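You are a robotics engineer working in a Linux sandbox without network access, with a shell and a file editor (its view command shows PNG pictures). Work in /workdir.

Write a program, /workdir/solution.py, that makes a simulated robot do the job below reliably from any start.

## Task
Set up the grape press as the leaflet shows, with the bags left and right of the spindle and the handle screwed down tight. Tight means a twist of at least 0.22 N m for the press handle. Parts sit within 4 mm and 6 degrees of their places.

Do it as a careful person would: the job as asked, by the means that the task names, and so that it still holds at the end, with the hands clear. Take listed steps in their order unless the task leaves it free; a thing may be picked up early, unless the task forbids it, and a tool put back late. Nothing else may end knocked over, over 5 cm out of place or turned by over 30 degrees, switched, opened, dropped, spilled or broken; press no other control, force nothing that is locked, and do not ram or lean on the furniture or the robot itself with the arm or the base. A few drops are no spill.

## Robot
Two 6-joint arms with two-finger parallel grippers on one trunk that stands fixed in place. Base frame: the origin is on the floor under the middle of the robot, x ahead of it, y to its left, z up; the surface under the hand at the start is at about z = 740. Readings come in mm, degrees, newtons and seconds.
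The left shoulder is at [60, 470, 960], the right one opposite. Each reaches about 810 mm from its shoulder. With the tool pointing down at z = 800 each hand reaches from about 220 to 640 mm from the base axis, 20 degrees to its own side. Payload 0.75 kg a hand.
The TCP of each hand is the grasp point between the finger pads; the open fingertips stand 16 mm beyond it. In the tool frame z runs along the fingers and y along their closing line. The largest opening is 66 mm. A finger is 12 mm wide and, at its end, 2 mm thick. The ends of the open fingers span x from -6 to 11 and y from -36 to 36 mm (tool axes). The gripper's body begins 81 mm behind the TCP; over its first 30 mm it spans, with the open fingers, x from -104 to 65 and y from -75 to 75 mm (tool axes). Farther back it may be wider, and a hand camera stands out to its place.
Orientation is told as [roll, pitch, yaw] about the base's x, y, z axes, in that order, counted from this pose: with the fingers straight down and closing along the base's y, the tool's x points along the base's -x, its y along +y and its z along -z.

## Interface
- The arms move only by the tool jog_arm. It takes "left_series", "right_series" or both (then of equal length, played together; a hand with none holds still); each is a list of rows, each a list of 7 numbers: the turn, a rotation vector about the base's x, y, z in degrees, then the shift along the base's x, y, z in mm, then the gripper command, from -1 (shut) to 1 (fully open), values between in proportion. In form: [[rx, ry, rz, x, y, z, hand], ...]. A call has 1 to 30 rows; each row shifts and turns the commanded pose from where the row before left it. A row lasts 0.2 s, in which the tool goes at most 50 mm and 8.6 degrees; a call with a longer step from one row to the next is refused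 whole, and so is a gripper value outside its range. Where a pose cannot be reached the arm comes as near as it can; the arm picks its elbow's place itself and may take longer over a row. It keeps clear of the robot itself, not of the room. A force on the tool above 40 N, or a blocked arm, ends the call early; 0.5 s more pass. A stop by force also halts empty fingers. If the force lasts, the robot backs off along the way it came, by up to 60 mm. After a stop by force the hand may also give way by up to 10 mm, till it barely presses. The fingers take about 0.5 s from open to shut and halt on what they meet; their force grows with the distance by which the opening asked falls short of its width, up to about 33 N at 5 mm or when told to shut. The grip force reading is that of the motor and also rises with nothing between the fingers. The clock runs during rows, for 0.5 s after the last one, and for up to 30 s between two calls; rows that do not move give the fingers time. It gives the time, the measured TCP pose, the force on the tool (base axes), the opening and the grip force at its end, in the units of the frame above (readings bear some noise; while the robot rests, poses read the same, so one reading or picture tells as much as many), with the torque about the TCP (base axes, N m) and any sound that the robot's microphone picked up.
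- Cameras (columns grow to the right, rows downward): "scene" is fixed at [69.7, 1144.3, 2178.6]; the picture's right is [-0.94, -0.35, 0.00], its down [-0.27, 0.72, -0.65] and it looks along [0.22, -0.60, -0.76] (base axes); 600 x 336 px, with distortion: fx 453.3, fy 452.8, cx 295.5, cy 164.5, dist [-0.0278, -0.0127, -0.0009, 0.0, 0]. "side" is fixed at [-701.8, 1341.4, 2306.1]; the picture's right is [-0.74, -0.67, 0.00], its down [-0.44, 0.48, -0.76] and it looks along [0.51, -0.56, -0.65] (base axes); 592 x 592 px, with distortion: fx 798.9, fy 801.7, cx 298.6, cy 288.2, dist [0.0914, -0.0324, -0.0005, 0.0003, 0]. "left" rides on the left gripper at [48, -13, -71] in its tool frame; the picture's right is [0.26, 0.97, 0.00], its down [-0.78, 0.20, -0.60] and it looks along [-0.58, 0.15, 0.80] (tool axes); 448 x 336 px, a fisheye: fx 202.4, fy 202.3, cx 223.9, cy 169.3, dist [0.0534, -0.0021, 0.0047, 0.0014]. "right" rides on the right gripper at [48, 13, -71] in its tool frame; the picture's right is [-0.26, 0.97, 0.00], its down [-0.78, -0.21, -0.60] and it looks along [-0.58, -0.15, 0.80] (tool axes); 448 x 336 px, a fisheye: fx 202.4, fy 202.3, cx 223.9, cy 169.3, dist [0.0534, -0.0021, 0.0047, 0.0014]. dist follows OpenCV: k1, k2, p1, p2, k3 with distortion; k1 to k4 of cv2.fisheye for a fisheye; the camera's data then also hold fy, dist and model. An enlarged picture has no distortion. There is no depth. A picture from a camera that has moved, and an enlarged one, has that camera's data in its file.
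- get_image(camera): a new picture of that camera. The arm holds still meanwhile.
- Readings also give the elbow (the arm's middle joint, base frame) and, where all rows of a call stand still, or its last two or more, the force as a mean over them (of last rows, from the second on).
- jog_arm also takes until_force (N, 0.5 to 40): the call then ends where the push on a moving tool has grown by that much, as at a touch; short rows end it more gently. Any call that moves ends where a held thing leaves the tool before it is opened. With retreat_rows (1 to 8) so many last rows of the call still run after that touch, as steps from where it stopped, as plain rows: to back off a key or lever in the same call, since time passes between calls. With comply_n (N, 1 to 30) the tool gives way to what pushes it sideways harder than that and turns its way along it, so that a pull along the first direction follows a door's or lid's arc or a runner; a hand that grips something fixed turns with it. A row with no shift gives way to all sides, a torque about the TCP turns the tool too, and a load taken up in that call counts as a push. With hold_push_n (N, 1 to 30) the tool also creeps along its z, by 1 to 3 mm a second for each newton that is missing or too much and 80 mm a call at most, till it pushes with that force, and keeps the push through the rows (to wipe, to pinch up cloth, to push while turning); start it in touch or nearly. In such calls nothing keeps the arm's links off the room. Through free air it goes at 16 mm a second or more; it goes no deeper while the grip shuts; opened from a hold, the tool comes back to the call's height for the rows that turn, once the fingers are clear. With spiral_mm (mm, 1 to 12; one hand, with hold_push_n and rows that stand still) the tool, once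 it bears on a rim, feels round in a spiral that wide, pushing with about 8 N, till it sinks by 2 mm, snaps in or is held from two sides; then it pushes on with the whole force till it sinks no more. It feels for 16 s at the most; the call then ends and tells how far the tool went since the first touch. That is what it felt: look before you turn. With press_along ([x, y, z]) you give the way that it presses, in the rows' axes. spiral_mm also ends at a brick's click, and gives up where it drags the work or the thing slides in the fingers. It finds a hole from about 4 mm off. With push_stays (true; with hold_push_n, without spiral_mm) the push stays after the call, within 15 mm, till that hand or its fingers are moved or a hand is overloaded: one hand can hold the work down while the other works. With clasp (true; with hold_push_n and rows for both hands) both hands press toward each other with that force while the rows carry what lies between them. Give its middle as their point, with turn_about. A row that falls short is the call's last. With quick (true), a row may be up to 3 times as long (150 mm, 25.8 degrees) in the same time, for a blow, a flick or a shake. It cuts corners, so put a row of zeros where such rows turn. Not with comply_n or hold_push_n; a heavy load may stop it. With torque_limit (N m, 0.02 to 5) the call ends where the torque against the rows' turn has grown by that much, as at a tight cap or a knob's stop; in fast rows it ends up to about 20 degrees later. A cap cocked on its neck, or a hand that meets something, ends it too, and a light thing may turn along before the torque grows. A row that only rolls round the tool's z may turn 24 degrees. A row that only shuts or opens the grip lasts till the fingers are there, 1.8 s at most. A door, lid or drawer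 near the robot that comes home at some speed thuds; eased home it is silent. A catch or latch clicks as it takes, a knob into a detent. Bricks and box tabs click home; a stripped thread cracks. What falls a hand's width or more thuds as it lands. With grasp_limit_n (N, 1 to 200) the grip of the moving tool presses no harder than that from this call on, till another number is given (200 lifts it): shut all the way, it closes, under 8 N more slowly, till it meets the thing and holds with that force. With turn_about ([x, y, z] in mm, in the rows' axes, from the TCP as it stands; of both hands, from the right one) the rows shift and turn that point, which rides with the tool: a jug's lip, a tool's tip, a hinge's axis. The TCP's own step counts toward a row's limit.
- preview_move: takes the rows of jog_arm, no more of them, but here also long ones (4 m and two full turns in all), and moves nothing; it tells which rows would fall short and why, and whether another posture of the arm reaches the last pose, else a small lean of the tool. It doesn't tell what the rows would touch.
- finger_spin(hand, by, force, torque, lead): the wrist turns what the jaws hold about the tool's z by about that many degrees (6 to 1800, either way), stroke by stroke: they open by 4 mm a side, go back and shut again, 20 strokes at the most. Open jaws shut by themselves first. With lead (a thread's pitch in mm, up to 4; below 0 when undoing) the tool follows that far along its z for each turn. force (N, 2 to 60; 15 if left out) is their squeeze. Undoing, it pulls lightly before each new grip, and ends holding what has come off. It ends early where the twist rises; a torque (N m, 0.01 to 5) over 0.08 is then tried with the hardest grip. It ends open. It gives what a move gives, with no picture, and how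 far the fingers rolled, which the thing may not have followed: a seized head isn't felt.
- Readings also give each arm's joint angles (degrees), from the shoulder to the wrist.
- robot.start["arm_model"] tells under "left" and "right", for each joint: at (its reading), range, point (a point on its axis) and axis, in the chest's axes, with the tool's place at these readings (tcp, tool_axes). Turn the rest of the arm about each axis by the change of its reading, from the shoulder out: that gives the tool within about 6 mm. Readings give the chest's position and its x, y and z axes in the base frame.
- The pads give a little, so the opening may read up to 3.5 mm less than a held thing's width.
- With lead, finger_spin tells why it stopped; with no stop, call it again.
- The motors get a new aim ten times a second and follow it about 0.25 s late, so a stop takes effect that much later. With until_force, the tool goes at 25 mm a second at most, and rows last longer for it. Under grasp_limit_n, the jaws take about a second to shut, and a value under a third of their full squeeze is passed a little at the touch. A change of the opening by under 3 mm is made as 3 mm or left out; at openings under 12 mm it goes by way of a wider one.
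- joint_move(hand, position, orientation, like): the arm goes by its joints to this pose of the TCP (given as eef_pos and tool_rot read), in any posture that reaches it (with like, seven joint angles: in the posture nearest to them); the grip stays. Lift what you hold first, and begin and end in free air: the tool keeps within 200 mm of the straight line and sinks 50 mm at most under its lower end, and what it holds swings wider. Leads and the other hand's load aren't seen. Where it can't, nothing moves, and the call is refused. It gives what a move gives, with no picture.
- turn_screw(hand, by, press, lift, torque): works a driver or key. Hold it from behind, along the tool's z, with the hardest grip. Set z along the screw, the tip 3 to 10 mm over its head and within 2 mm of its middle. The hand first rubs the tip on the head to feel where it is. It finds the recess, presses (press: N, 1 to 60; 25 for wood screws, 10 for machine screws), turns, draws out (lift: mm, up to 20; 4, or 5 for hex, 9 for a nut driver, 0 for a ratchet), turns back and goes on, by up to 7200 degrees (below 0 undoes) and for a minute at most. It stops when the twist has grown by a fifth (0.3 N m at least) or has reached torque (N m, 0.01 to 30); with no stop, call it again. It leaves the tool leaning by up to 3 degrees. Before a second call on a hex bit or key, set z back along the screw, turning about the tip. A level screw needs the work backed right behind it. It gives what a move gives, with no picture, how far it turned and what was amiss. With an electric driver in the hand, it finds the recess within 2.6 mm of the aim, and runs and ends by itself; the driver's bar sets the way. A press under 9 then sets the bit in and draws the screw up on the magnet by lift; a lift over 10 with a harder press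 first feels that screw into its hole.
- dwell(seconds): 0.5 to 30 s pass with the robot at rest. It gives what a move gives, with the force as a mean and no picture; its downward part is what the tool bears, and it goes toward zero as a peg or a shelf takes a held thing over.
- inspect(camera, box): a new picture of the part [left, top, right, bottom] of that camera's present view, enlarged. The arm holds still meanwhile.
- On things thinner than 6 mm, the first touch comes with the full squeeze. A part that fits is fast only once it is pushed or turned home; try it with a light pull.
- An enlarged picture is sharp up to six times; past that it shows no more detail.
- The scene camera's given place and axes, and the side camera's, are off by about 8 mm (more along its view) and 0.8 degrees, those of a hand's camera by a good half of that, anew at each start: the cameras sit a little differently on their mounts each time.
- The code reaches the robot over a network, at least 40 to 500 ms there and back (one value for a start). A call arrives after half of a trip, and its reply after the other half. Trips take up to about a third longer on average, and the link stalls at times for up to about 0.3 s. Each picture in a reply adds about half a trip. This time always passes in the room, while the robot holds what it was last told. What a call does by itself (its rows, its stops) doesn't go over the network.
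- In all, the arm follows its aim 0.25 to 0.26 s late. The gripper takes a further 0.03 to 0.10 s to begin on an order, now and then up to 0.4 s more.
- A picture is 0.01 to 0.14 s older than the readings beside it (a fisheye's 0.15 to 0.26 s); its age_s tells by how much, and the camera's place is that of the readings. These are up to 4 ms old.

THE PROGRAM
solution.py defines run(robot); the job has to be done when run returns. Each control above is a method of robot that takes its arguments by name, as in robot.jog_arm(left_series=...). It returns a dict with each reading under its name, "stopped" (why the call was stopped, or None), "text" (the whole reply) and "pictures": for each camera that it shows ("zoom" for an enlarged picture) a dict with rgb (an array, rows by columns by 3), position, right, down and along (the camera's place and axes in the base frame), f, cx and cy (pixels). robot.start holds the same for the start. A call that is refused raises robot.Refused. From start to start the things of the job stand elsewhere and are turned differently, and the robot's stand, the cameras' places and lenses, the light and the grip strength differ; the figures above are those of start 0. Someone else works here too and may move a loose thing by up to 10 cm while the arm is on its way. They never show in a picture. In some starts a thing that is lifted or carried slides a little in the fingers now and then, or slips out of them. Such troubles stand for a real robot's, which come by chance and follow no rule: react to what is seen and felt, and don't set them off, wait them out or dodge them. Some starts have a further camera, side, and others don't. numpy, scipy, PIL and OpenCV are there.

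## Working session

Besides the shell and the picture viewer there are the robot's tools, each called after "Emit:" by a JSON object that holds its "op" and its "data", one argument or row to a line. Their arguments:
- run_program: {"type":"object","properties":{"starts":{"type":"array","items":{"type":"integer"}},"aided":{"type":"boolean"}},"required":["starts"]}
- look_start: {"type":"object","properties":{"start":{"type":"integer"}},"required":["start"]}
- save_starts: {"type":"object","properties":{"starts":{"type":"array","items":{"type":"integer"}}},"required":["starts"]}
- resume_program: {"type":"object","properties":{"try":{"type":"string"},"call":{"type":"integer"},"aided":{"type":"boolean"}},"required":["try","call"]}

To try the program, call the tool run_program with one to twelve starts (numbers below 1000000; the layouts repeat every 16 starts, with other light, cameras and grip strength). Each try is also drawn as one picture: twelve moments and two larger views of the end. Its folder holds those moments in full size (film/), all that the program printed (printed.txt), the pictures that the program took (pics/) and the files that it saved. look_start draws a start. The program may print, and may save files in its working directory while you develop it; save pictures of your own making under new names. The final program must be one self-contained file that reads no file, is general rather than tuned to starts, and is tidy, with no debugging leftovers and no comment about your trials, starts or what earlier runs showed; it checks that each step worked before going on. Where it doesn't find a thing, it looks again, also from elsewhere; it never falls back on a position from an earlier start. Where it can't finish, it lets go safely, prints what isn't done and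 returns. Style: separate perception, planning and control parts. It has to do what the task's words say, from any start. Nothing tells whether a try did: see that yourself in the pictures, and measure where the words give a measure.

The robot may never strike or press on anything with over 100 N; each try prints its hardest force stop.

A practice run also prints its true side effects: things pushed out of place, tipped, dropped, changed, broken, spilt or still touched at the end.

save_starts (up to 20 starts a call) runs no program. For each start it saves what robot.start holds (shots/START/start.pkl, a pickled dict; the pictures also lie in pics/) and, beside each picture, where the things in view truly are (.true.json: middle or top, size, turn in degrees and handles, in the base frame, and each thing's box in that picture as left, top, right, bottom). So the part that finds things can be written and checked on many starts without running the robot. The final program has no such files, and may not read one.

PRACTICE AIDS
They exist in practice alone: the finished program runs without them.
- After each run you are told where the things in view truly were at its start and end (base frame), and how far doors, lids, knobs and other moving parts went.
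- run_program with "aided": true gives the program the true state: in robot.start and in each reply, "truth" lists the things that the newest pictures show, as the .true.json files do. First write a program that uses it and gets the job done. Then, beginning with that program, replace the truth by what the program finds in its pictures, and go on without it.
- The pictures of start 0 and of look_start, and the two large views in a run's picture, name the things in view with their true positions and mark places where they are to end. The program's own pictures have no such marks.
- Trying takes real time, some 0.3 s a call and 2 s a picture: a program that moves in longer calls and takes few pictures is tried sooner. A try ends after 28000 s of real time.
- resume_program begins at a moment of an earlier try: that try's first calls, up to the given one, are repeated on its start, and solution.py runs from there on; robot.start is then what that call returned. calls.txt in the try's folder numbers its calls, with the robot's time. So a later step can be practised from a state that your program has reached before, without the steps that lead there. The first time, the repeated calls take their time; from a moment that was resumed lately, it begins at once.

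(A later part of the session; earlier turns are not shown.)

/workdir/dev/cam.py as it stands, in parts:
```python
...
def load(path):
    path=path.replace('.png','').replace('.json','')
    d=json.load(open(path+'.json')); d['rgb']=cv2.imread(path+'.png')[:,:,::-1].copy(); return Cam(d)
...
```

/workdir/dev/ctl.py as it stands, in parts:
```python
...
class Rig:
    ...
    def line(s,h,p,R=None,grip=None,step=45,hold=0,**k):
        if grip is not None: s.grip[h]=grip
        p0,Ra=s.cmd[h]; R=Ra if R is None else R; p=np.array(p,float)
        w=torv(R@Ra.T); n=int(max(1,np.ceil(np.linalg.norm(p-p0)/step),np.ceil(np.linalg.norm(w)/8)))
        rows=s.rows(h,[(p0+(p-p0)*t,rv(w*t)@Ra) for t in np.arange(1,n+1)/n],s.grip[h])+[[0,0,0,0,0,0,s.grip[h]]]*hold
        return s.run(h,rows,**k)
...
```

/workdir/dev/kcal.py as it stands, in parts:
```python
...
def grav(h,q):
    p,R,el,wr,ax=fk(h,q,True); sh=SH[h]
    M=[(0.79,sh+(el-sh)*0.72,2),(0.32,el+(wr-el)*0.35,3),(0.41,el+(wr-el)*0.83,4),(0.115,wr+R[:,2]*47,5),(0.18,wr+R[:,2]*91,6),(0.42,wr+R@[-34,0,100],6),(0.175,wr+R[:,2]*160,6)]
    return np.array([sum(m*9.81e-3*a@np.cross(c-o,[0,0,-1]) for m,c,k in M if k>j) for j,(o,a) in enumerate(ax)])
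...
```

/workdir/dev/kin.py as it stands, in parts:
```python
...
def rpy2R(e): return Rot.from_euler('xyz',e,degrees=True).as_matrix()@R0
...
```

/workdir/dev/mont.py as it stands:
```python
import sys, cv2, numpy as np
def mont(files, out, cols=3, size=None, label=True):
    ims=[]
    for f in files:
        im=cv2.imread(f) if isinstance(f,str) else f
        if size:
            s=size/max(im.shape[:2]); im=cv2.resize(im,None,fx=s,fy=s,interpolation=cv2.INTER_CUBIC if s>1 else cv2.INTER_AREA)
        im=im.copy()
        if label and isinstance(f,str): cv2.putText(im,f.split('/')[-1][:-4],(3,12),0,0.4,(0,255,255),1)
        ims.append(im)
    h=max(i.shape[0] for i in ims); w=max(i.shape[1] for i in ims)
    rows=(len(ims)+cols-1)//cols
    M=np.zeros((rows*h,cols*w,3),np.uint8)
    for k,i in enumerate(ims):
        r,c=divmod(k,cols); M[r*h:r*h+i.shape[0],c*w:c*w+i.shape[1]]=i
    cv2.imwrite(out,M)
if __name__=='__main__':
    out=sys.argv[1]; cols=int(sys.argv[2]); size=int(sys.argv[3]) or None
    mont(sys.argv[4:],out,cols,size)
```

Emit:
{"op": "run_program", "data": {
  "starts": [1,6],
  "aided": true
}}

```text
start 1: the program ran to its end; ended at 106 s after 80 calls; force stops 0; side effects: none; picture: runs/006_start1/film.png
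truly, at the start (base frame, mm): oak stave middle [392.0, 286.0, 803.0], turned -92.0 degrees; oak stave middle [390.0, 242.0, 803.0], turned -92.0 degrees; oak stave middle [389.0, 198.0, 803.0], turned -92.0 degrees; oak stave middle [387.0, 154.0, 803.0], turned -92.0 degrees; oak stave middle [471.0, 283.0, 803.0], turned -92.0 degrees; oak stave middle [470.0, 239.0, 803.0], turned -92.0 degrees; oak stave middle [469.0, 195.0, 803.0], turned -92.0 degrees; oak stave middle [467.0, 151.0, 803.0], turned -92.0 degrees; iron hoop middle [725.0, -402.0, 751.0], turned 172.0 degrees; grape bag middle [354.0, -190.0, 775.0], turned -178.0 degrees; grape bag middle [598.0, -249.0, 775.0], turned 102.0 degrees; pressing board middle [514.0, -387.0, 755.0], turned 119.0 degrees; spacer block middle [637.0, 177.0, 752.0], turned 138.0 degrees; spacer block middle [600.0, 324.0, 752.0], turned -142.0 degrees; thrust washer middle [403.0, 398.0, 744.0], turned 90.0 degrees; press handle middle [368.0, 7.0, 753.0], turned -105.0 degrees
truly, at the end (base frame, mm): oak stave middle [392.0, 286.0, 803.0], turned -92.0 degrees; oak stave middle [390.0, 242.0, 803.0], turned -92.0 degrees; oak stave middle [389.0, 198.0, 803.0], turned -92.0 degrees; oak stave middle [387.0, 154.0, 803.0], turned -92.0 degrees; oak stave middle [471.0, 283.0, 803.0], turned -92.0 degrees; oak stave middle [470.0, 239.0, 803.0], turned -92.0 degrees; oak stave middle [469.0, 195.0, 803.0], turned -92.0 degrees; oak stave middle [467.0, 151.0, 803.0], turned -92.0 degrees; iron hoop middle [725.0, -402.0, 751.0], turned 172.0 degrees; grape bag middle [354.0, -190.0, 775.0], turned -178.0 degrees; grape bag middle [598.0, -249.0, 775.0], turned 102.0 degrees; pressing board middle [514.0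, -387.0, 755.0], turned 119.0 degrees; spacer block middle [637.0, 177.0, 752.0], turned 138.0 degrees; spacer block middle [600.0, 324.0, 752.0], turned -142.0 degrees; thrust washer middle [403.0, 398.0, 744.0], turned 90.0 degrees; press handle middle [368.0, 7.0, 753.0], turned -105.0 degrees

start 6: the program ran to its end; ended at 115 s after 80 calls; force stops 0; side effects: none; picture: runs/006_start6/film.png
truly, at the start (base frame, mm): oak stave middle [399.0, 322.0, 803.0], turned -74.0 degrees; oak stave middle [411.0, 280.0, 803.0], turned -74.0 degrees; oak stave middle [423.0, 238.0, 803.0], turned -74.0 degrees; oak stave middle [436.0, 195.0, 803.0], turned -74.0 degrees; oak stave middle [476.0, 344.0, 803.0], turned -74.0 degrees; oak stave middle [488.0, 302.0, 803.0], turned -74.0 degrees; oak stave middle [500.0, 260.0, 803.0], turned -74.0 degrees; oak stave middle [512.0, 217.0, 803.0], turned -74.0 degrees; iron hoop middle [696.0, -322.0, 751.0], turned -169.0 degrees; grape bag middle [526.0, -248.0, 775.0], turned -157.0 degrees; grape bag middle [637.0, -156.0, 775.0], turned 91.0 degrees; pressing board middle [482.0, -430.0, 755.0], turned -108.0 degrees; spacer block middle [541.0, 442.0, 752.0], turned -177.0 degrees; spacer block middle [759.0, 335.0, 752.0], turned -153.0 degrees; thrust washer middle [657.0, 191.0, 744.0], turned -31.0 degrees; press handle middle [382.0, -64.0, 753.0], turned -100.0 degrees
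truly, at the end (base frame, mm): oak stave middle [399.0, 322.0, 803.0], turned -74.0 degrees; oak stave middle [411.0, 280.0, 803.0], turned -74.0 degrees; oak stave middle [423.0, 238.0, 803.0], turned -74.0 degrees; oak stave middle [436.0, 195.0, 803.0], turned -74.0 degrees; oak stave middle [476.0, 344.0, 803.0], turned -74.0 degrees; oak stave middle [488.0, 302.0, 803.0], turned -74.0 degrees; oak stave middle [500.0, 260.0, 803.0], turned -74.0 degrees; oak stave middle [512.0, 217.0, 803.0], turned -74.0 degrees; iron hoop middle [696.0, -322.0, 751.0], turned -169.0 degrees; grape bag middle [526.0, -248.0, 775.0], turned -157.0 degrees; grape bag middle [637.0, -156.0, 775.0], turned 91.0 degrees; pressing board middle [482.0, -430.0, 755.0], turned -108.0 degrees; spacer block middle [541.0, 442.0, 752.0], turned -177.0 degrees; spacer block middle [759.0, 335.0, 752.0], turned -153.0 degrees; thrust washer middle [657.0, 191.0, 744.0], turned -31.0 degrees; press handle middle [382.0, -64.0, 753.0], turned -100.0 degrees
```

```bash
cd /workdir/dev; cat > plot.py <<'EOF'
import numpy as np, cv2
def panel(series,w=300,h=220,title='',xl=None,yl=None):
    im=np.full((h,w,3),255,np.uint8); X=np.concatenate([s[0] for s in series]); Y=np.concatenate([s[1] for s in series])
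    x0,x1=xl or (X.min(),X.max()+1e-9); y0,y1=yl or (Y.min(),Y.max()+1e-9)
    f=lambda x,y:(int(10+(x-x0)/(x1-x0)*(w-20)),int(h-10-(y-y0)/(y1-y0)*(h-30)))
    cv2.line(im,f(x0,0),f(x1,0),(200,200,200)); cv2.line(im,f(0,y0),f(0,y1),(200,200,200))
    for (x,y),c in zip(series,[(255,0,0),(0,0,255),(0,150,0),(0,150,255),(150,0,150),(0,0,0)]*9):
        pts=[f(a,b) for a,b in zip(x,y)]
        for a,b in zip(pts,pts[1:]): cv2.line(im,a,b,c,1,cv2.LINE_AA)
        for a in pts: cv2.circle(im,a,2,c,-1)
    cv2.putText(im,f'{title} x[{x0:.1f},{x1:.1f}] y[{y0:.2f},{y1:.2f}]',(3,12),0,0.4,(0,0,0)); return im
EOF
python3 - <<'EOF'
from kcal import *
from plot import panel
from mont import mont
ims=[]
def jt(h,q,F,M):
    p,R,el,wr,ax=fk(h,q,True); return np.array([a@(np.cross(p-o,F)/1000+M) for o,a in ax])
for run in ('006_start1','006_start6'):
    L=[e for e in pickle.load(open(f'../runs/{run}/log.pkl','rb')) if 'tag' in e]
    n=len(L)//2
    for h in SG:
        S=[]
        for part in (L[:n],L[n:]):
            s=np.array([e['tag'][1] for e in part]); q=np.array([ik(h,np.array(e['state'][h+'_eef_pos']),rpy2R(e['state'][h+'_tool_rot'])) for e in part]); qq=np.array([q6(e['state'][h+'_joint angles']) for e in part]); q=qq
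            tau=np.array([jt(h,a,e['state'][h+'_force'],e['state'][h+'_moment']) for a,e in zip(q,part)])
            d=q-part[0]['tag'][0]-s[:,None]; S.append((s,d))
            print(run,h,'kp Nm/deg',np.array([np.polyfit(d[:,j],tau[:,j],1)[0] for j in range(6)]),'band',(d[19:25].mean(0)-d[7:13].mean(0))/2,'mid',(d[19:25].mean(0)+d[7:13].mean(0))/2,'tau',(tau[19:25].mean(0)-tau[7:13].mean(0))/2,'grav',grav(h,part[0]['tag'][0])[1:5])
        ims+=[panel([(s,d[:,j]) for s,d in S],title=f'{h[0]} j{j+1}') for j in range(6)]
    print([round(e['state']['time_s'],1) for e in L[:5]])
mont(ims,'../view/a.png',6)
EOF
```

```text
006_start1 left kp Nm/deg [ 0.13  1.97  0.26 -0.27  1.58  0.07] band [0.12 0.91 0.22 0.12 0.13 0.02] mid [-0.23  0.65  0.89  0.85 -0.24 -0.65] tau [-0.16  1.77  0.49 -0.09 -0.21  0.02] grav [ 9.41  4.67 -0.18  0.69]
006_start1 left kp Nm/deg [-0.24  2.01  3.34  1.32  1.06  0.1 ] band [0.1  0.71 0.39 0.28 0.22 0.03] mid [-0.34 -0.13  0.15  0.86  0.02 -1.13] tau [0.13 1.58 1.21 0.46 0.19 0.02] grav [5.47 4.19 0.46 0.22]
006_start1 right kp Nm/deg [-0.3   1.9   1.95 -0.14  0.08  0.12] band [0.08 0.94 0.09 0.18 0.18 0.06] mid [-0.29  0.75  0.37  1.17  0.04 -0.85] tau [-0.15  1.68  0.42 -0.05 -0.27  0.04] grav [ 9.41  4.67 -0.18  0.69]
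006_start1 right kp Nm/deg [0.28 1.98 3.33 0.99 0.36 0.06] band [ 0.16  0.69  0.22  0.29  0.16 -0.01] mid [-0.4  -0.22 -0.25  1.27  0.27 -1.63] tau [0.15 1.41 0.98 0.4  0.06 0.03] grav [5.47 4.19 0.46 0.22]
[19.4, 20.4, 21.4, 22.2, 23.1]
006_start6 left kp Nm/deg [ 0.25  1.7   0.7  -0.26 -0.34  0.12] band [0.09 0.93 0.13 0.13 0.16 0.05] mid [-0.    0.89  0.46  0.22 -0.37 -0.06] tau [-0.41  1.73  0.31 -0.09 -0.38  0.04] grav [ 9.41  4.67 -0.18  0.69]
006_start6 left kp Nm/deg [-0.63  1.74  2.47  1.13  0.79  0.07] band [0.09 0.64 0.23 0.23 0.19 0.02] mid [-0.07 -0.03  0.18  0.38 -0.02 -0.83] tau [ 0.02  1.15  0.67  0.28 -0.01  0.03] grav [5.47 4.19 0.46 0.22]
006_start6 right kp Nm/deg [ 0.29  1.6   0.12 -0.16  0.63  0.1 ] band [ 0.12  1.02 -0.05  0.22  0.26 -0.02] mid [-0.26  1.05 -0.22  1.06  0.4  -0.59] tau [-0.03  1.55  0.25 -0.01 -0.35  0.03] grav [ 9.41  4.67 -0.18  0.69]
006_start6 right kp Nm/deg [0.7  1.71 2.67 1.05 0.62 0.07] band [0.15 0.77 0.16 0.22 0.34 0.03] mid [-0.37 -0.09 -0.47  1.24  0.4  -1.62] tau [0.24 1.33 0.81 0.4  0.04 0.04] grav [5.47 4.19 0.46 0.22]
[20.1, 21.2, 22.1, 23.3, 24.3]
```

View /workdir/view/a.png

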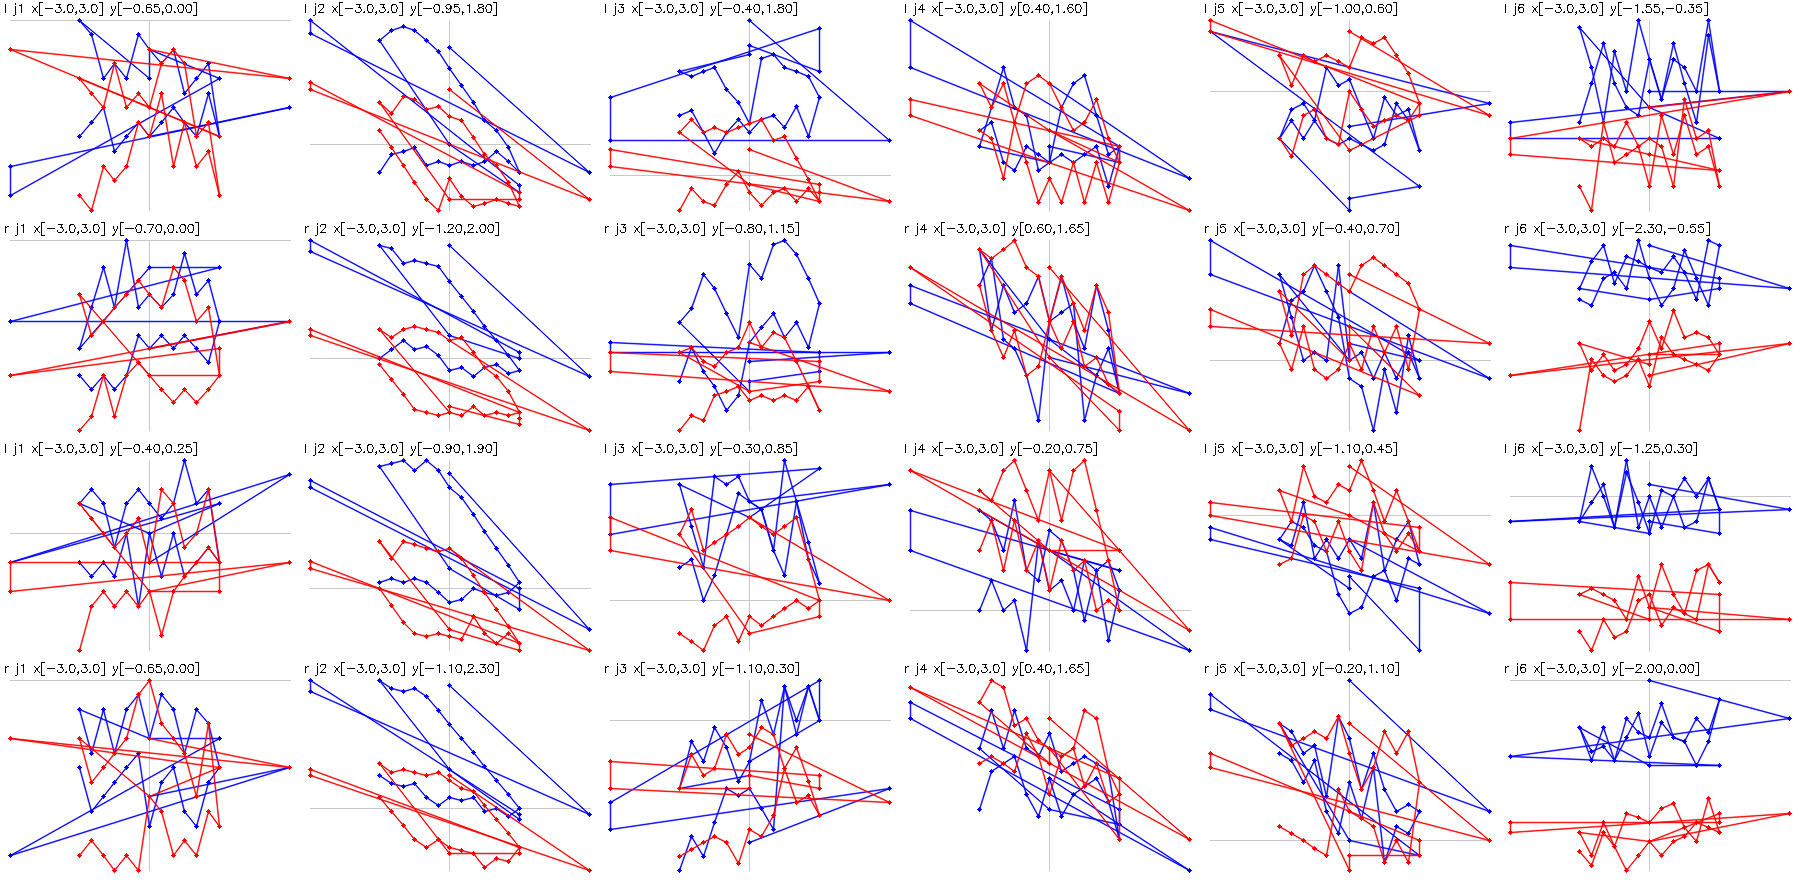

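```bash
cd /workdir; ls; wc -l dev/*.py; cat dev/kin.py dev/cam.py
```

```text
dev
pics
runs
shots
solution.py
start0
view
   67 dev/basefit.py
   25 dev/calcam.py
   40 dev/cam.py
   68 dev/ctl.py
   42 dev/edge.py
   78 dev/geo1.py
   37 dev/kcal.py
   41 dev/kcal2.py
   57 dev/kin.py
   19 dev/mont.py
   11 dev/plot.py
  485 total
import numpy as np
from scipy.spatial.transform import Rotation as Rot
R0=np.diag([-1.,1.,-1.])
def rv(v): return Rot.from_rotvec(np.asarray(v,float),degrees=True).as_matrix()
def torv(R): return Rot.from_matrix(R).as_rotvec(degrees=True)
def Rx(a): return rv([a,0,0])
def Ry(a): return rv([0,a,0])
def Rz(a): return rv([0,0,a])
def rpy2R(e): return Rot.from_euler('xyz',e,degrees=True).as_matrix()@R0
def R2rpy(R): return Rot.from_matrix(R@R0.T).as_euler('xyz',degrees=True)
SG={'left':-1,'right':1}
SH={'left':np.array([60,470,960.]),'right':np.array([60,-470,960.])}
L1=np.hypot(300,59.55); A1=np.degrees(np.arctan2(59.55,300)); L2=300.; L3=199.7
LO=np.array([-175,-104,2,-175,-105,-175.]); HI=np.array([175,70,178,175,126,175.])
TOOL=np.array([[0,0,1],[0,1,0],[-1,0,0.]])@np.diag([-1,1,-1.])@np.diag([-1,1,-1.])
def q6(j): return np.array([j[0],j[1],j[3],j[4],j[5],j[6]],float)
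def q7(q): return [float(x) for x in (q[0],q[1],0,q[2],q[3],q[4],q[5])]
def fk(h,q,full=False):
    s=SG[h]
    Ra=Rz(s*q[0]); Rb=Ra@Ry(q[1])
    el=SH[h]+Rb@np.array([59.55,0,300])
    Rc=Rb@Ry(q[2]-90)
    wr=el+Rc@np.array([L2,0,0])
    Rd=Rc@Rx(s*q[3]); Re=Rd@Ry(q[4]); Rf=Re@Rx(s*q[5])
    R=Rf@TOOL
    p=wr+L3*R[:,2]
    if full: return p,R,el,wr,[(SH[h],np.array([0,0,s*1.])),(SH[h],Ra[:,1]),(el,Ra[:,1]),(wr,s*Rc[:,0]),(wr,Rd[:,1]),(wr,s*Re[:,0])]
    return p,R
def ik(h,p,R,flip=False):
    s=SG[h]
    w=np.asarray(p)-L3*R[:,2]-SH[h]
    q1=np.degrees(np.arctan2(w[1],w[0]))
    r=np.hypot(w[0],w[1]); d=np.linalg.norm(w)
    c=(d*d-L1*L1-L2*L2)/(2*L1*L2)
    if abs(c)>1: return None
    e=np.degrees(np.arccos(c))
    a=np.degrees(np.arctan2(r,w[2]))-np.degrees(np.arctan2(L2*np.sin(np.radians(e)),L1+L2*c))
    q2=a-A1; q3=e+A1
    M=(Rz(q1)@Ry(q2+q3-90)).T@R@TOOL.T
    import warnings
    with warnings.catch_warnings():
        warnings.simplefilter('ignore')
        a,b,c=Rot.from_matrix(M).as_euler('XYX',degrees=True)
    if flip: a,b,c=(a+360)%360-180,-b,(c+360)%360-180
    return np.array([s*q1,q2,q3,s*a,b,s*c])
def toolR(heading,tilt,roll=0):
    """tool leaning outward by tilt toward heading; roll about tool z"""
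    return Rz(heading)@Ry(-tilt)@R0@Rz(roll)
if __name__=='__main__':
    import pickle
    for s in range(16):
        d=pickle.load(open(f'/workdir/shots/{s}/start.pkl','rb'))
        for h in SG:
            q=q6(d['arm_model'][h]['at']); p,R=fk(h,q)
            Rr=rpy2R(d[h+'_tool_rot'])
            c=d['pictures'][h]; Rc=np.array([c['right'],c['down'],c['along']]).T
            print(s,h,np.round(p-d[h+'_eef_pos'],1),np.round(torv(R@Rr.T),2),np.round(ik(h,p,R)-q,2),np.round(R.T@(c['position']-p),1),np.round(torv(R.T@Rc),2))
import numpy as np, cv2, json
class Cam:
    def __init__(s,d):
        s.d=d; s.p=np.array(d['position'],float)
        R=np.array([d['right'],d['down'],d['along']],float).T
        U,_,V=np.linalg.svd(R); s.R=U@V
        s.f=d['f']; s.fy=d.get('fy',d['f']); s.cx=d['cx']; s.cy=d['cy']
        s.model=d.get('model'); s.dist=np.array(d.get('dist',[0]*5),float)
        s.rgb=d.get('rgb')
    def pix(s,c):
        c=np.atleast_2d(c)
        if s.model=='fisheye':
            r=np.hypot(c[:,0],c[:,1])+1e-12; t=np.arctan2(r,c[:,2]); k=s.dist
            td=t*(1+k[0]*t**2+k[1]*t**4+k[2]*t**6+k[3]*t**8)
            x,y=c[:,0]/r*td,c[:,1]/r*td
        else:
            x,y=c[:,0]/c[:,2],c[:,1]/c[:,2]
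            if s.model:
                k1,k2,p1,p2,k3=s.dist; r2=x*x+y*y; g=1+k1*r2+k2*r2**2+k3*r2**3
                x,y=x*g+2*p1*x*y+p2*(r2+2*x*x),y*g+p1*(r2+2*y*y)+2*p2*x*y
        return np.c_[x*s.f+s.cx,y*s.fy+s.cy]
    def proj(s,P): return s.pix((np.atleast_2d(P)-s.p)@s.R)
    def cray(s,uv):
        uv=np.atleast_2d(uv).astype(float); x=(uv[:,0]-s.cx)/s.f; y=(uv[:,1]-s.cy)/s.fy
        if s.model=='fisheye':
            td=np.hypot(x,y)+1e-12; t=td.copy(); k=s.dist
            for _ in range(12): t=t-(t*(1+k[0]*t**2+k[1]*t**4+k[2]*t**6+k[3]*t**8)-td)/(1+3*k[0]*t**2+5*k[1]*t**4+7*k[2]*t**6+9*k[3]*t**8)
            return np.c_[x/td*np.sin(t),y/td*np.sin(t),np.cos(t)]
        if s.model:
            xy=cv2.undistortPoints(np.c_[x,y][:,None],np.eye(3),s.dist)[:,0]; x,y=xy.T
        v=np.c_[x,y,np.ones_like(x)]; return v/np.linalg.norm(v,axis=1)[:,None]
    def ray(s,uv): return s.cray(uv)@s.R.T
    def onz(s,uv,z):
        d=s.ray(uv); return s.p+d*((z-s.p[2])/d[:,2])[:,None]
def load(path):
    path=path.replace('.png','').replace('.json','')
    d=json.load(open(path+'.json')); d['rgb']=cv2.imread(path+'.png')[:,:,::-1].copy(); return Cam(d)
def tri(ps,ds):
    A=sum(np.eye(3)-np.outer(d,d) for d in ds); b=sum((np.eye(3)-np.outer(d,d))@p for p,d in zip(ps,ds))
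    return np.linalg.solve(A,b)
```

```bash
cd /workdir; cat dev/edge.py dev/ctl.py dev/basefit.py
```

```text
import numpy as np, cv2, copy
from kin import *
from cam import *
from scipy.optimize import least_squares
def find(cam,field,P,T,S,reach,along=2):
    u=cam.proj(P); t=cam.proj(P+0.5*T)-u; s=cam.proj(P+0.5*S)-u
    t/=np.linalg.norm(t,axis=1)[:,None]+1e-12; n=np.c_[-t[:,1],t[:,0]]; n*=np.sign((n*s).sum(1)+1e-12)[:,None]
    k=np.arange(-reach-1,reach+1.01,0.5); a=np.arange(-along,along+1)
    g=u[:,None,None]+n[:,None,None]*k[None,:,None,None]+t[:,None,None]*a[None,None,:,None]
    g=g.reshape(len(u),-1,2).astype(np.float32)
    v=cv2.remap(field,g[...,0],g[...,1],cv2.INTER_CUBIC,borderMode=cv2.BORDER_REPLICATE).reshape(len(u),len(k),len(a)).mean(2)
    d=v[:,3:]-v[:,:-3]; kk=(k[3:]+k[:-3])/2
    i=np.clip(np.argmax(d,1),1,d.shape[1]-2); j=np.arange(len(u))
    a_,b,c=d[j,i-1],d[j,i],d[j,i+1]
    off=kk[i]+0.5*np.clip(0.5*(a_-c)/np.minimum(a_-2*b+c,-1e-9),-1,1)
    H,W=field.shape; ok=(u[:,0]>2)&(u[:,0]<W-3)&(u[:,1]>2)&(u[:,1]<H-3)&(b>=a_)&(b>=c)
    return u+n*off[:,None],n,b*ok
def seg(a,b,S,step=4,margin=2):
    a,b=np.array(a,float),np.array(b,float); L=np.linalg.norm(b-a); n=max(1,int((L-2*margin)/step)+1) if isinstance(step,(int,float)) else step[0]
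    t=(np.linspace(margin,L-margin,n) if n>1 else np.array([L/2]))/L
    return np.c_[a+(b-a)*t[:,None],np.tile((b-a)/L,(n,1)),np.tile(S,(n,1))]
def ring(r,z,sign,ang):
    a=np.radians(ang); c,s=np.cos(a),np.sin(a); o=0*a
    return np.c_[r*c,r*s,z+o,-s,c,o,sign*c,sign*s,o]
def turn(E,R,p=0): return np.c_[E[:,:3]@R.T+p,E[:,3:6]@R.T,E[:,6:]@R.T]
def moved(cam,x,about):
    c=copy.copy(cam); R=rv(x[:3]); c.R=R@cam.R; c.p=R@(cam.p-about)+about+x[3:]; return c
def draw(cam,P,col=(0,255,0),im=None,s=2):
    if im is None: im=cv2.resize(cam.rgb[:,:,::-1],None,fx=s,fy=s,interpolation=cv2.INTER_CUBIC)
    for u in (cam.proj(P) if P.shape[1]>=3 else P):
        if np.abs(u).max()<5000: cv2.circle(im,tuple(np.round((u+0.5)*s-0.5).astype(int)),1,col,-1)
    return im
def redness(rgb):
    f=rgb.astype(np.float32)+8; return (f[...,0]-f[...,1])/(f[...,0]+f[...,1])
def gn(res,n,scale=0.5,iters=4,eps=1e-3,x0=None,nrob=None,damp=1e-6):
    x=np.zeros(n) if x0 is None else np.array(x0,float)
    for _ in range(iters):
        r=res(x); J=np.array([(res(x+eps*e)-r)/eps for e in np.eye(n)]).T
        w=1/(1+(r/scale)**2)
        if nrob is not None: w[nrob:]=1
        x=x-np.linalg.solve(J.T@(J*w[:,None])+damp*np.eye(n),J.T@(w*r))
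    return x,res(x)
import numpy as np, pickle
from kin import *
from cam import Cam
class Rig:
    def __init__(s,robot):
        s.robot=robot; s.r=robot.start; s.log=[]; s.n=0
        s.cmd={h:s.pose(h) for h in SG}; s.grip={h:1.0 for h in SG}
    def pose(s,h): return np.array(s.r[h+'_eef_pos']),rpy2R(s.r[h+'_tool_rot'])
    def q(s,h): return q6(s.r[h+'_joint angles'])
    def call(s,name,**k):
        r=getattr(s.robot,name)(**k); s.n+=1
        if 'left_eef_pos' in r: s.r=r
        s.log.append(dict(n=s.n,name=name,args=k,reply=r,state={a:b for a,b in s.r.items() if a!='pictures'},cmd={h:(p.copy(),R.copy()) for h,(p,R) in s.cmd.items()}))
        return r
    def rows(s,h,poses,grip):
        out=[]; p0,R0_=s.cmd[h]
        for p,R in poses:
            w=torv(R@R0_.T); d=p-p0
            n=int(max(1,np.ceil(np.linalg.norm(w)/8.0),np.ceil(np.linalg.norm(d)/45)))
            out+=[[*map(float,w/n),*map(float,d/n),grip]]*n; p0,R0_=p,R
        s.cmd[h]=(p0,R0_); return out
    def run(s,h,rows,**k):
        for i in range(0,len(rows),30):
            r=s.call('jog_arm',**{h+'_series':rows[i:i+30]},**k)
            if r['stopped']: print('STOP',r['stopped']); break
        return r
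    def line(s,h,p,R=None,grip=None,step=45,hold=0,**k):
        if grip is not None: s.grip[h]=grip
        p0,Ra=s.cmd[h]; R=Ra if R is None else R; p=np.array(p,float)
        w=torv(R@Ra.T); n=int(max(1,np.ceil(np.linalg.norm(p-p0)/step),np.ceil(np.linalg.norm(w)/8)))
        rows=s.rows(h,[(p0+(p-p0)*t,rv(w*t)@Ra) for t in np.arange(1,n+1)/n],s.grip[h])+[[0,0,0,0,0,0,s.grip[h]]]*hold
        return s.run(h,rows,**k)
    def joint(s,h,q,hold=0):
        q0=ik(h,*s.cmd[h]); q0=s.q(h) if q0 is None else q0
        n=int(np.ceil(np.abs(q-q0).max()/4))+1
        rows=s.rows(h,[fk(h,q0+(q-q0)*t) for t in np.arange(1,n+1)/n],s.grip[h])+[[0,0,0,0,0,0,s.grip[h]]]*hold
        return s.run(h,rows)
    def go(s,h,p,R,hold=2):
        q=ik(h,p,R)
        if q is None or (q<LO).any() or (q>HI).any(): print('unreachable',h,p,q); return None
        r=s.joint(h,q,hold); pm,Rm=s.pose(h)
        print(h,'q',np.round(q,1),'dq',np.round(s.q(h)-q,2),'dp',np.round(pm-p,1),'dR',np.round(torv(Rm@R.T),1),'F',r[h+'_force'],'t',r['time_s'])
        return r
    def image(s,c): return Cam(s.call('get_image',camera=c)['pictures'][c])
    def zoom(s,c,box): return Cam(s.call('inspect',camera=c,box=[int(b) for b in box])['pictures']['zoom'])
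    def camnow(s,h):
        c0=Cam(s.robot.start['pictures'][h]) if h in s.robot.start.get('pictures',{}) else None
        d=dict(c0.d)
        if h in SG:
            p0,R0_=np.array(s.robot.start[h+'_eef_pos']),rpy2R(s.robot.start[h+'_tool_rot']); p,R=s.pose(h)
            Rc=R@R0_.T@c0.R; d.update(position=p+R@R0_.T@(c0.p-p0),right=Rc[:,0],down=Rc[:,1],along=Rc[:,2])
        return Cam(d)
    def zoomat(s,c,P,rad):
        cam=s.camnow(c); uv=cam.proj(P)[0]; r=cam.f*np.arctan(rad/np.linalg.norm(np.array(P)-cam.p))
        H,W=cam.rgb.shape[:2]
        return s.zoom(c,[max(0,uv[0]-r),max(0,uv[1]-r),min(W,uv[0]+r),min(H,uv[1]+r)])
    def save(s): pickle.dump(s.log,open('log.pkl','wb'))
import cv2
def find_base(c):
    im=c.rgb.astype(np.float32)+6
    m=((im[...,0]>1.9*im[...,1])&(im[...,0]>1.7*im[...,2])&(im[...,2]>0.62*im[...,1])).astype(np.float32)
    X,Y=np.mgrid[250:800:4,-400:400:4]; P=np.c_[X.ravel(),Y.ravel(),np.full(X.size,790)]
    u=c.proj(P).reshape(*X.shape,2).astype(np.float32)
    g=cv2.remap(m,u[...,0],u[...,1],1)
    k=np.hypot(*np.mgrid[-32:33,-32:33])*4; K=(k<104)*1.0-((k>=112)&(k<128))*0.5
    s=cv2.filter2D(g,-1,K,borderType=cv2.BORDER_CONSTANT); i=np.unravel_index(s.argmax(),s.shape)
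    return np.array([X[i],Y[i],790.]),s.max()/(k<104).sum()
BODY=np.array([[x,y,z] for x in (-104,65) for y in (-75,75) for z in (-81,-125)]+[[0,36,16],[0,-36,16]],float)
from edge import *
from ctl import find_base
G=dict(ap=66.,iw=21.07,it=5.18,ow=23.86,ot=8.32,R=103.75,zr=-3.85,zb=-22.,Rb=100.)
def sockets(G):
    E=[]
    for k in range(8):
        e=[]
        for w,t,sg in ((G['iw'],G['it'],1),(G['ow'],G['ot'],-1)):
            a=G['ap']
            e+=[seg([a+t,-w,0],[a+t,w,0],[sg,0,0],(7,),3),seg([a-t,-w,0],[a-t,w,0],[-sg,0,0],(7,),3)]
            e+=[seg([a-t,w,0],[a+t,w,0],[0,sg,0],(2,),3.5),seg([a-t,-w,0],[a+t,-w,0],[0,-sg,0],(2,),3.5)]
        E.append(turn(np.vstack(e),Rz(45*k)))
    return np.vstack(E)
SOCK=sockets(G)
def rim(cam,ang=np.arange(-155,156,4.)):
    top=ring(G['R'],G['zr'],-1,ang); v=cam.p-top[:,:3]
    wall=(v*-top[:,6:]).sum(1)*(G['zr']-G['zb'])-v[:,2]*(G['R']-G['Rb'])
    return top[wall<0],ring(G['Rb'],G['zb'],-1,ang)[wall>0]
def linfit(c,E,u,n,w,scale,prior):
    P=E[:,:3]
    x,r=gn(lambda x:np.r_[((moved(c,x,0).proj(P)-u)*n).sum(1)*w,x*prior],6,scale,3,nrob=len(P))
    return moved(c,x,0),r[:len(P)]
def prep(c):
    c.red=cv2.GaussianBlur(redness(c.rgb),(0,0),0.7); c.lum=np.log(c.rgb[...,0].astype(np.float32)+10)
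def fitbase(c,B,yaw=None):
    c=copy.copy(c); c.p0,c.R0=c.p.copy(),c.R.copy(); prep(c)
    y0=yaw or 0
    c.p=Rz(-y0)@(c.p-B); c.R=Rz(-y0)@c.R
    b=cv2.GaussianBlur(c.red,(0,0),2); gx,gy=cv2.Sobel(b,-1,1,0),cv2.Sobel(b,-1,0,1)
    e=np.vstack(rim(c)); u=c.proj(e[:,:3]); nn=c.proj(e[:,:3]+e[:,6:])-u; nn/=np.linalg.norm(nn,axis=1)[:,None]
    sh=np.mgrid[-50:51:2,-50:51:2].reshape(2,-1).T; g=(u[None]+sh[:,None]).astype(np.float32)
    sc=(cv2.remap(gx,g[...,0],g[...,1],1)*nn[:,0]+cv2.remap(gy,g[...,0],g[...,1],1)*nn[:,1]).sum(1)
    d=sh[sc.argmax()]; u0=c.proj(np.zeros(3)); a,b=c.ray(u0+d)[0],c.ray(u0)[0]
    c.R=rv(np.degrees(np.cross(a,b)))@c.R
    for reach in (14,8,5):
        e=np.vstack(rim(c)); u,n,s=find(c,c.red,e[:,:3],e[:,3:6],e[:,6:],reach)
        c,_=linfit(c,e,u,n,s>0.1,reach/3,np.array([1,1,5,.3,.3,.3]))
    # spout
    ang=np.arange(-60,61,2.); e=ring(116,-20,1,ang+180); u=c.proj(e[:,:3]).astype(np.float32)
    red=cv2.remap(c.red,u[None,:,0],u[None,:,1],1)[0]>0.25
    sp=np.convolve(red,np.ones(7),'same'); ys=ang[sp==sp.max()].mean() if sp.max()>=4 else 0
    best=[]
    for y in np.arange(-22,23,2.)+ys:
        cc=moved(c,np.array([0,0,-y,0,0,0]),0)
        best.append((np.minimum(find(cc,c.lum,SOCK[:,:3],SOCK[:,3:6],SOCK[:,6:],4)[2],0.5).mean(),y))
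    c=moved(c,np.array([0,0,-max(best)[1],0,0,0]),0)
    for reach in (8,6,4,3,2,2):
        u,n,s=find(c,c.lum,SOCK[:,:3],SOCK[:,3:6],SOCK[:,6:],reach); e=rim(c)[0]; u2,n2,s2=find(c,c.red,e[:,:3],e[:,3:6],e[:,6:],reach)
        w=np.r_[s>0.08,s2>0.1]
        c,r=linfit(c,np.vstack([SOCK,e]),np.vstack([u,u2]),np.vstack([n,n2]),w,reach/4,np.full(6,0.02))
    c.inl=int((w&(abs(r)<0.5)).sum()); c.med=np.median(abs(r[w])) if w.any() else 9
    return c
if __name__=='__main__':
    import sys,pickle
    for run in sys.argv[1:]:
        L=pickle.load(open(f'/workdir/runs/{run}/log.pkl','rb')); out=[]; wide={}
        for k,e in enumerate(L):
            if e['name']=='get_image': wide[e['args']['camera']]=Cam(e['reply']['pictures'][e['args']['camera']])
            if e['name']=='inspect':
                h=e['args']['camera']
                if h not in wide: continue
                c=Cam(e['reply']['pictures']['zoom']); B,_=find_base(wide[h]); B[2]=796
                c=fitbase(c,B); R=c.R0@c.R.T
                print(run,e['n'],h,c.inl,round(c.med,2),np.round(torv(R),2),np.round(c.p0-R@c.p,1))
                prev=[x for x in L[:k] if x['name']=='jog_arm' and h+'_series' in x['args']]
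                out.append(dict(h=h,inl=c.inl,p=c.p,R=c.R,p0=c.p0,R0=c.R0,state=e['state'],cmd=e['cmd'],n=e['n']))
        pickle.dump(out,open(f'/workdir/runs/{run}/fits.pkl','wb'))
```

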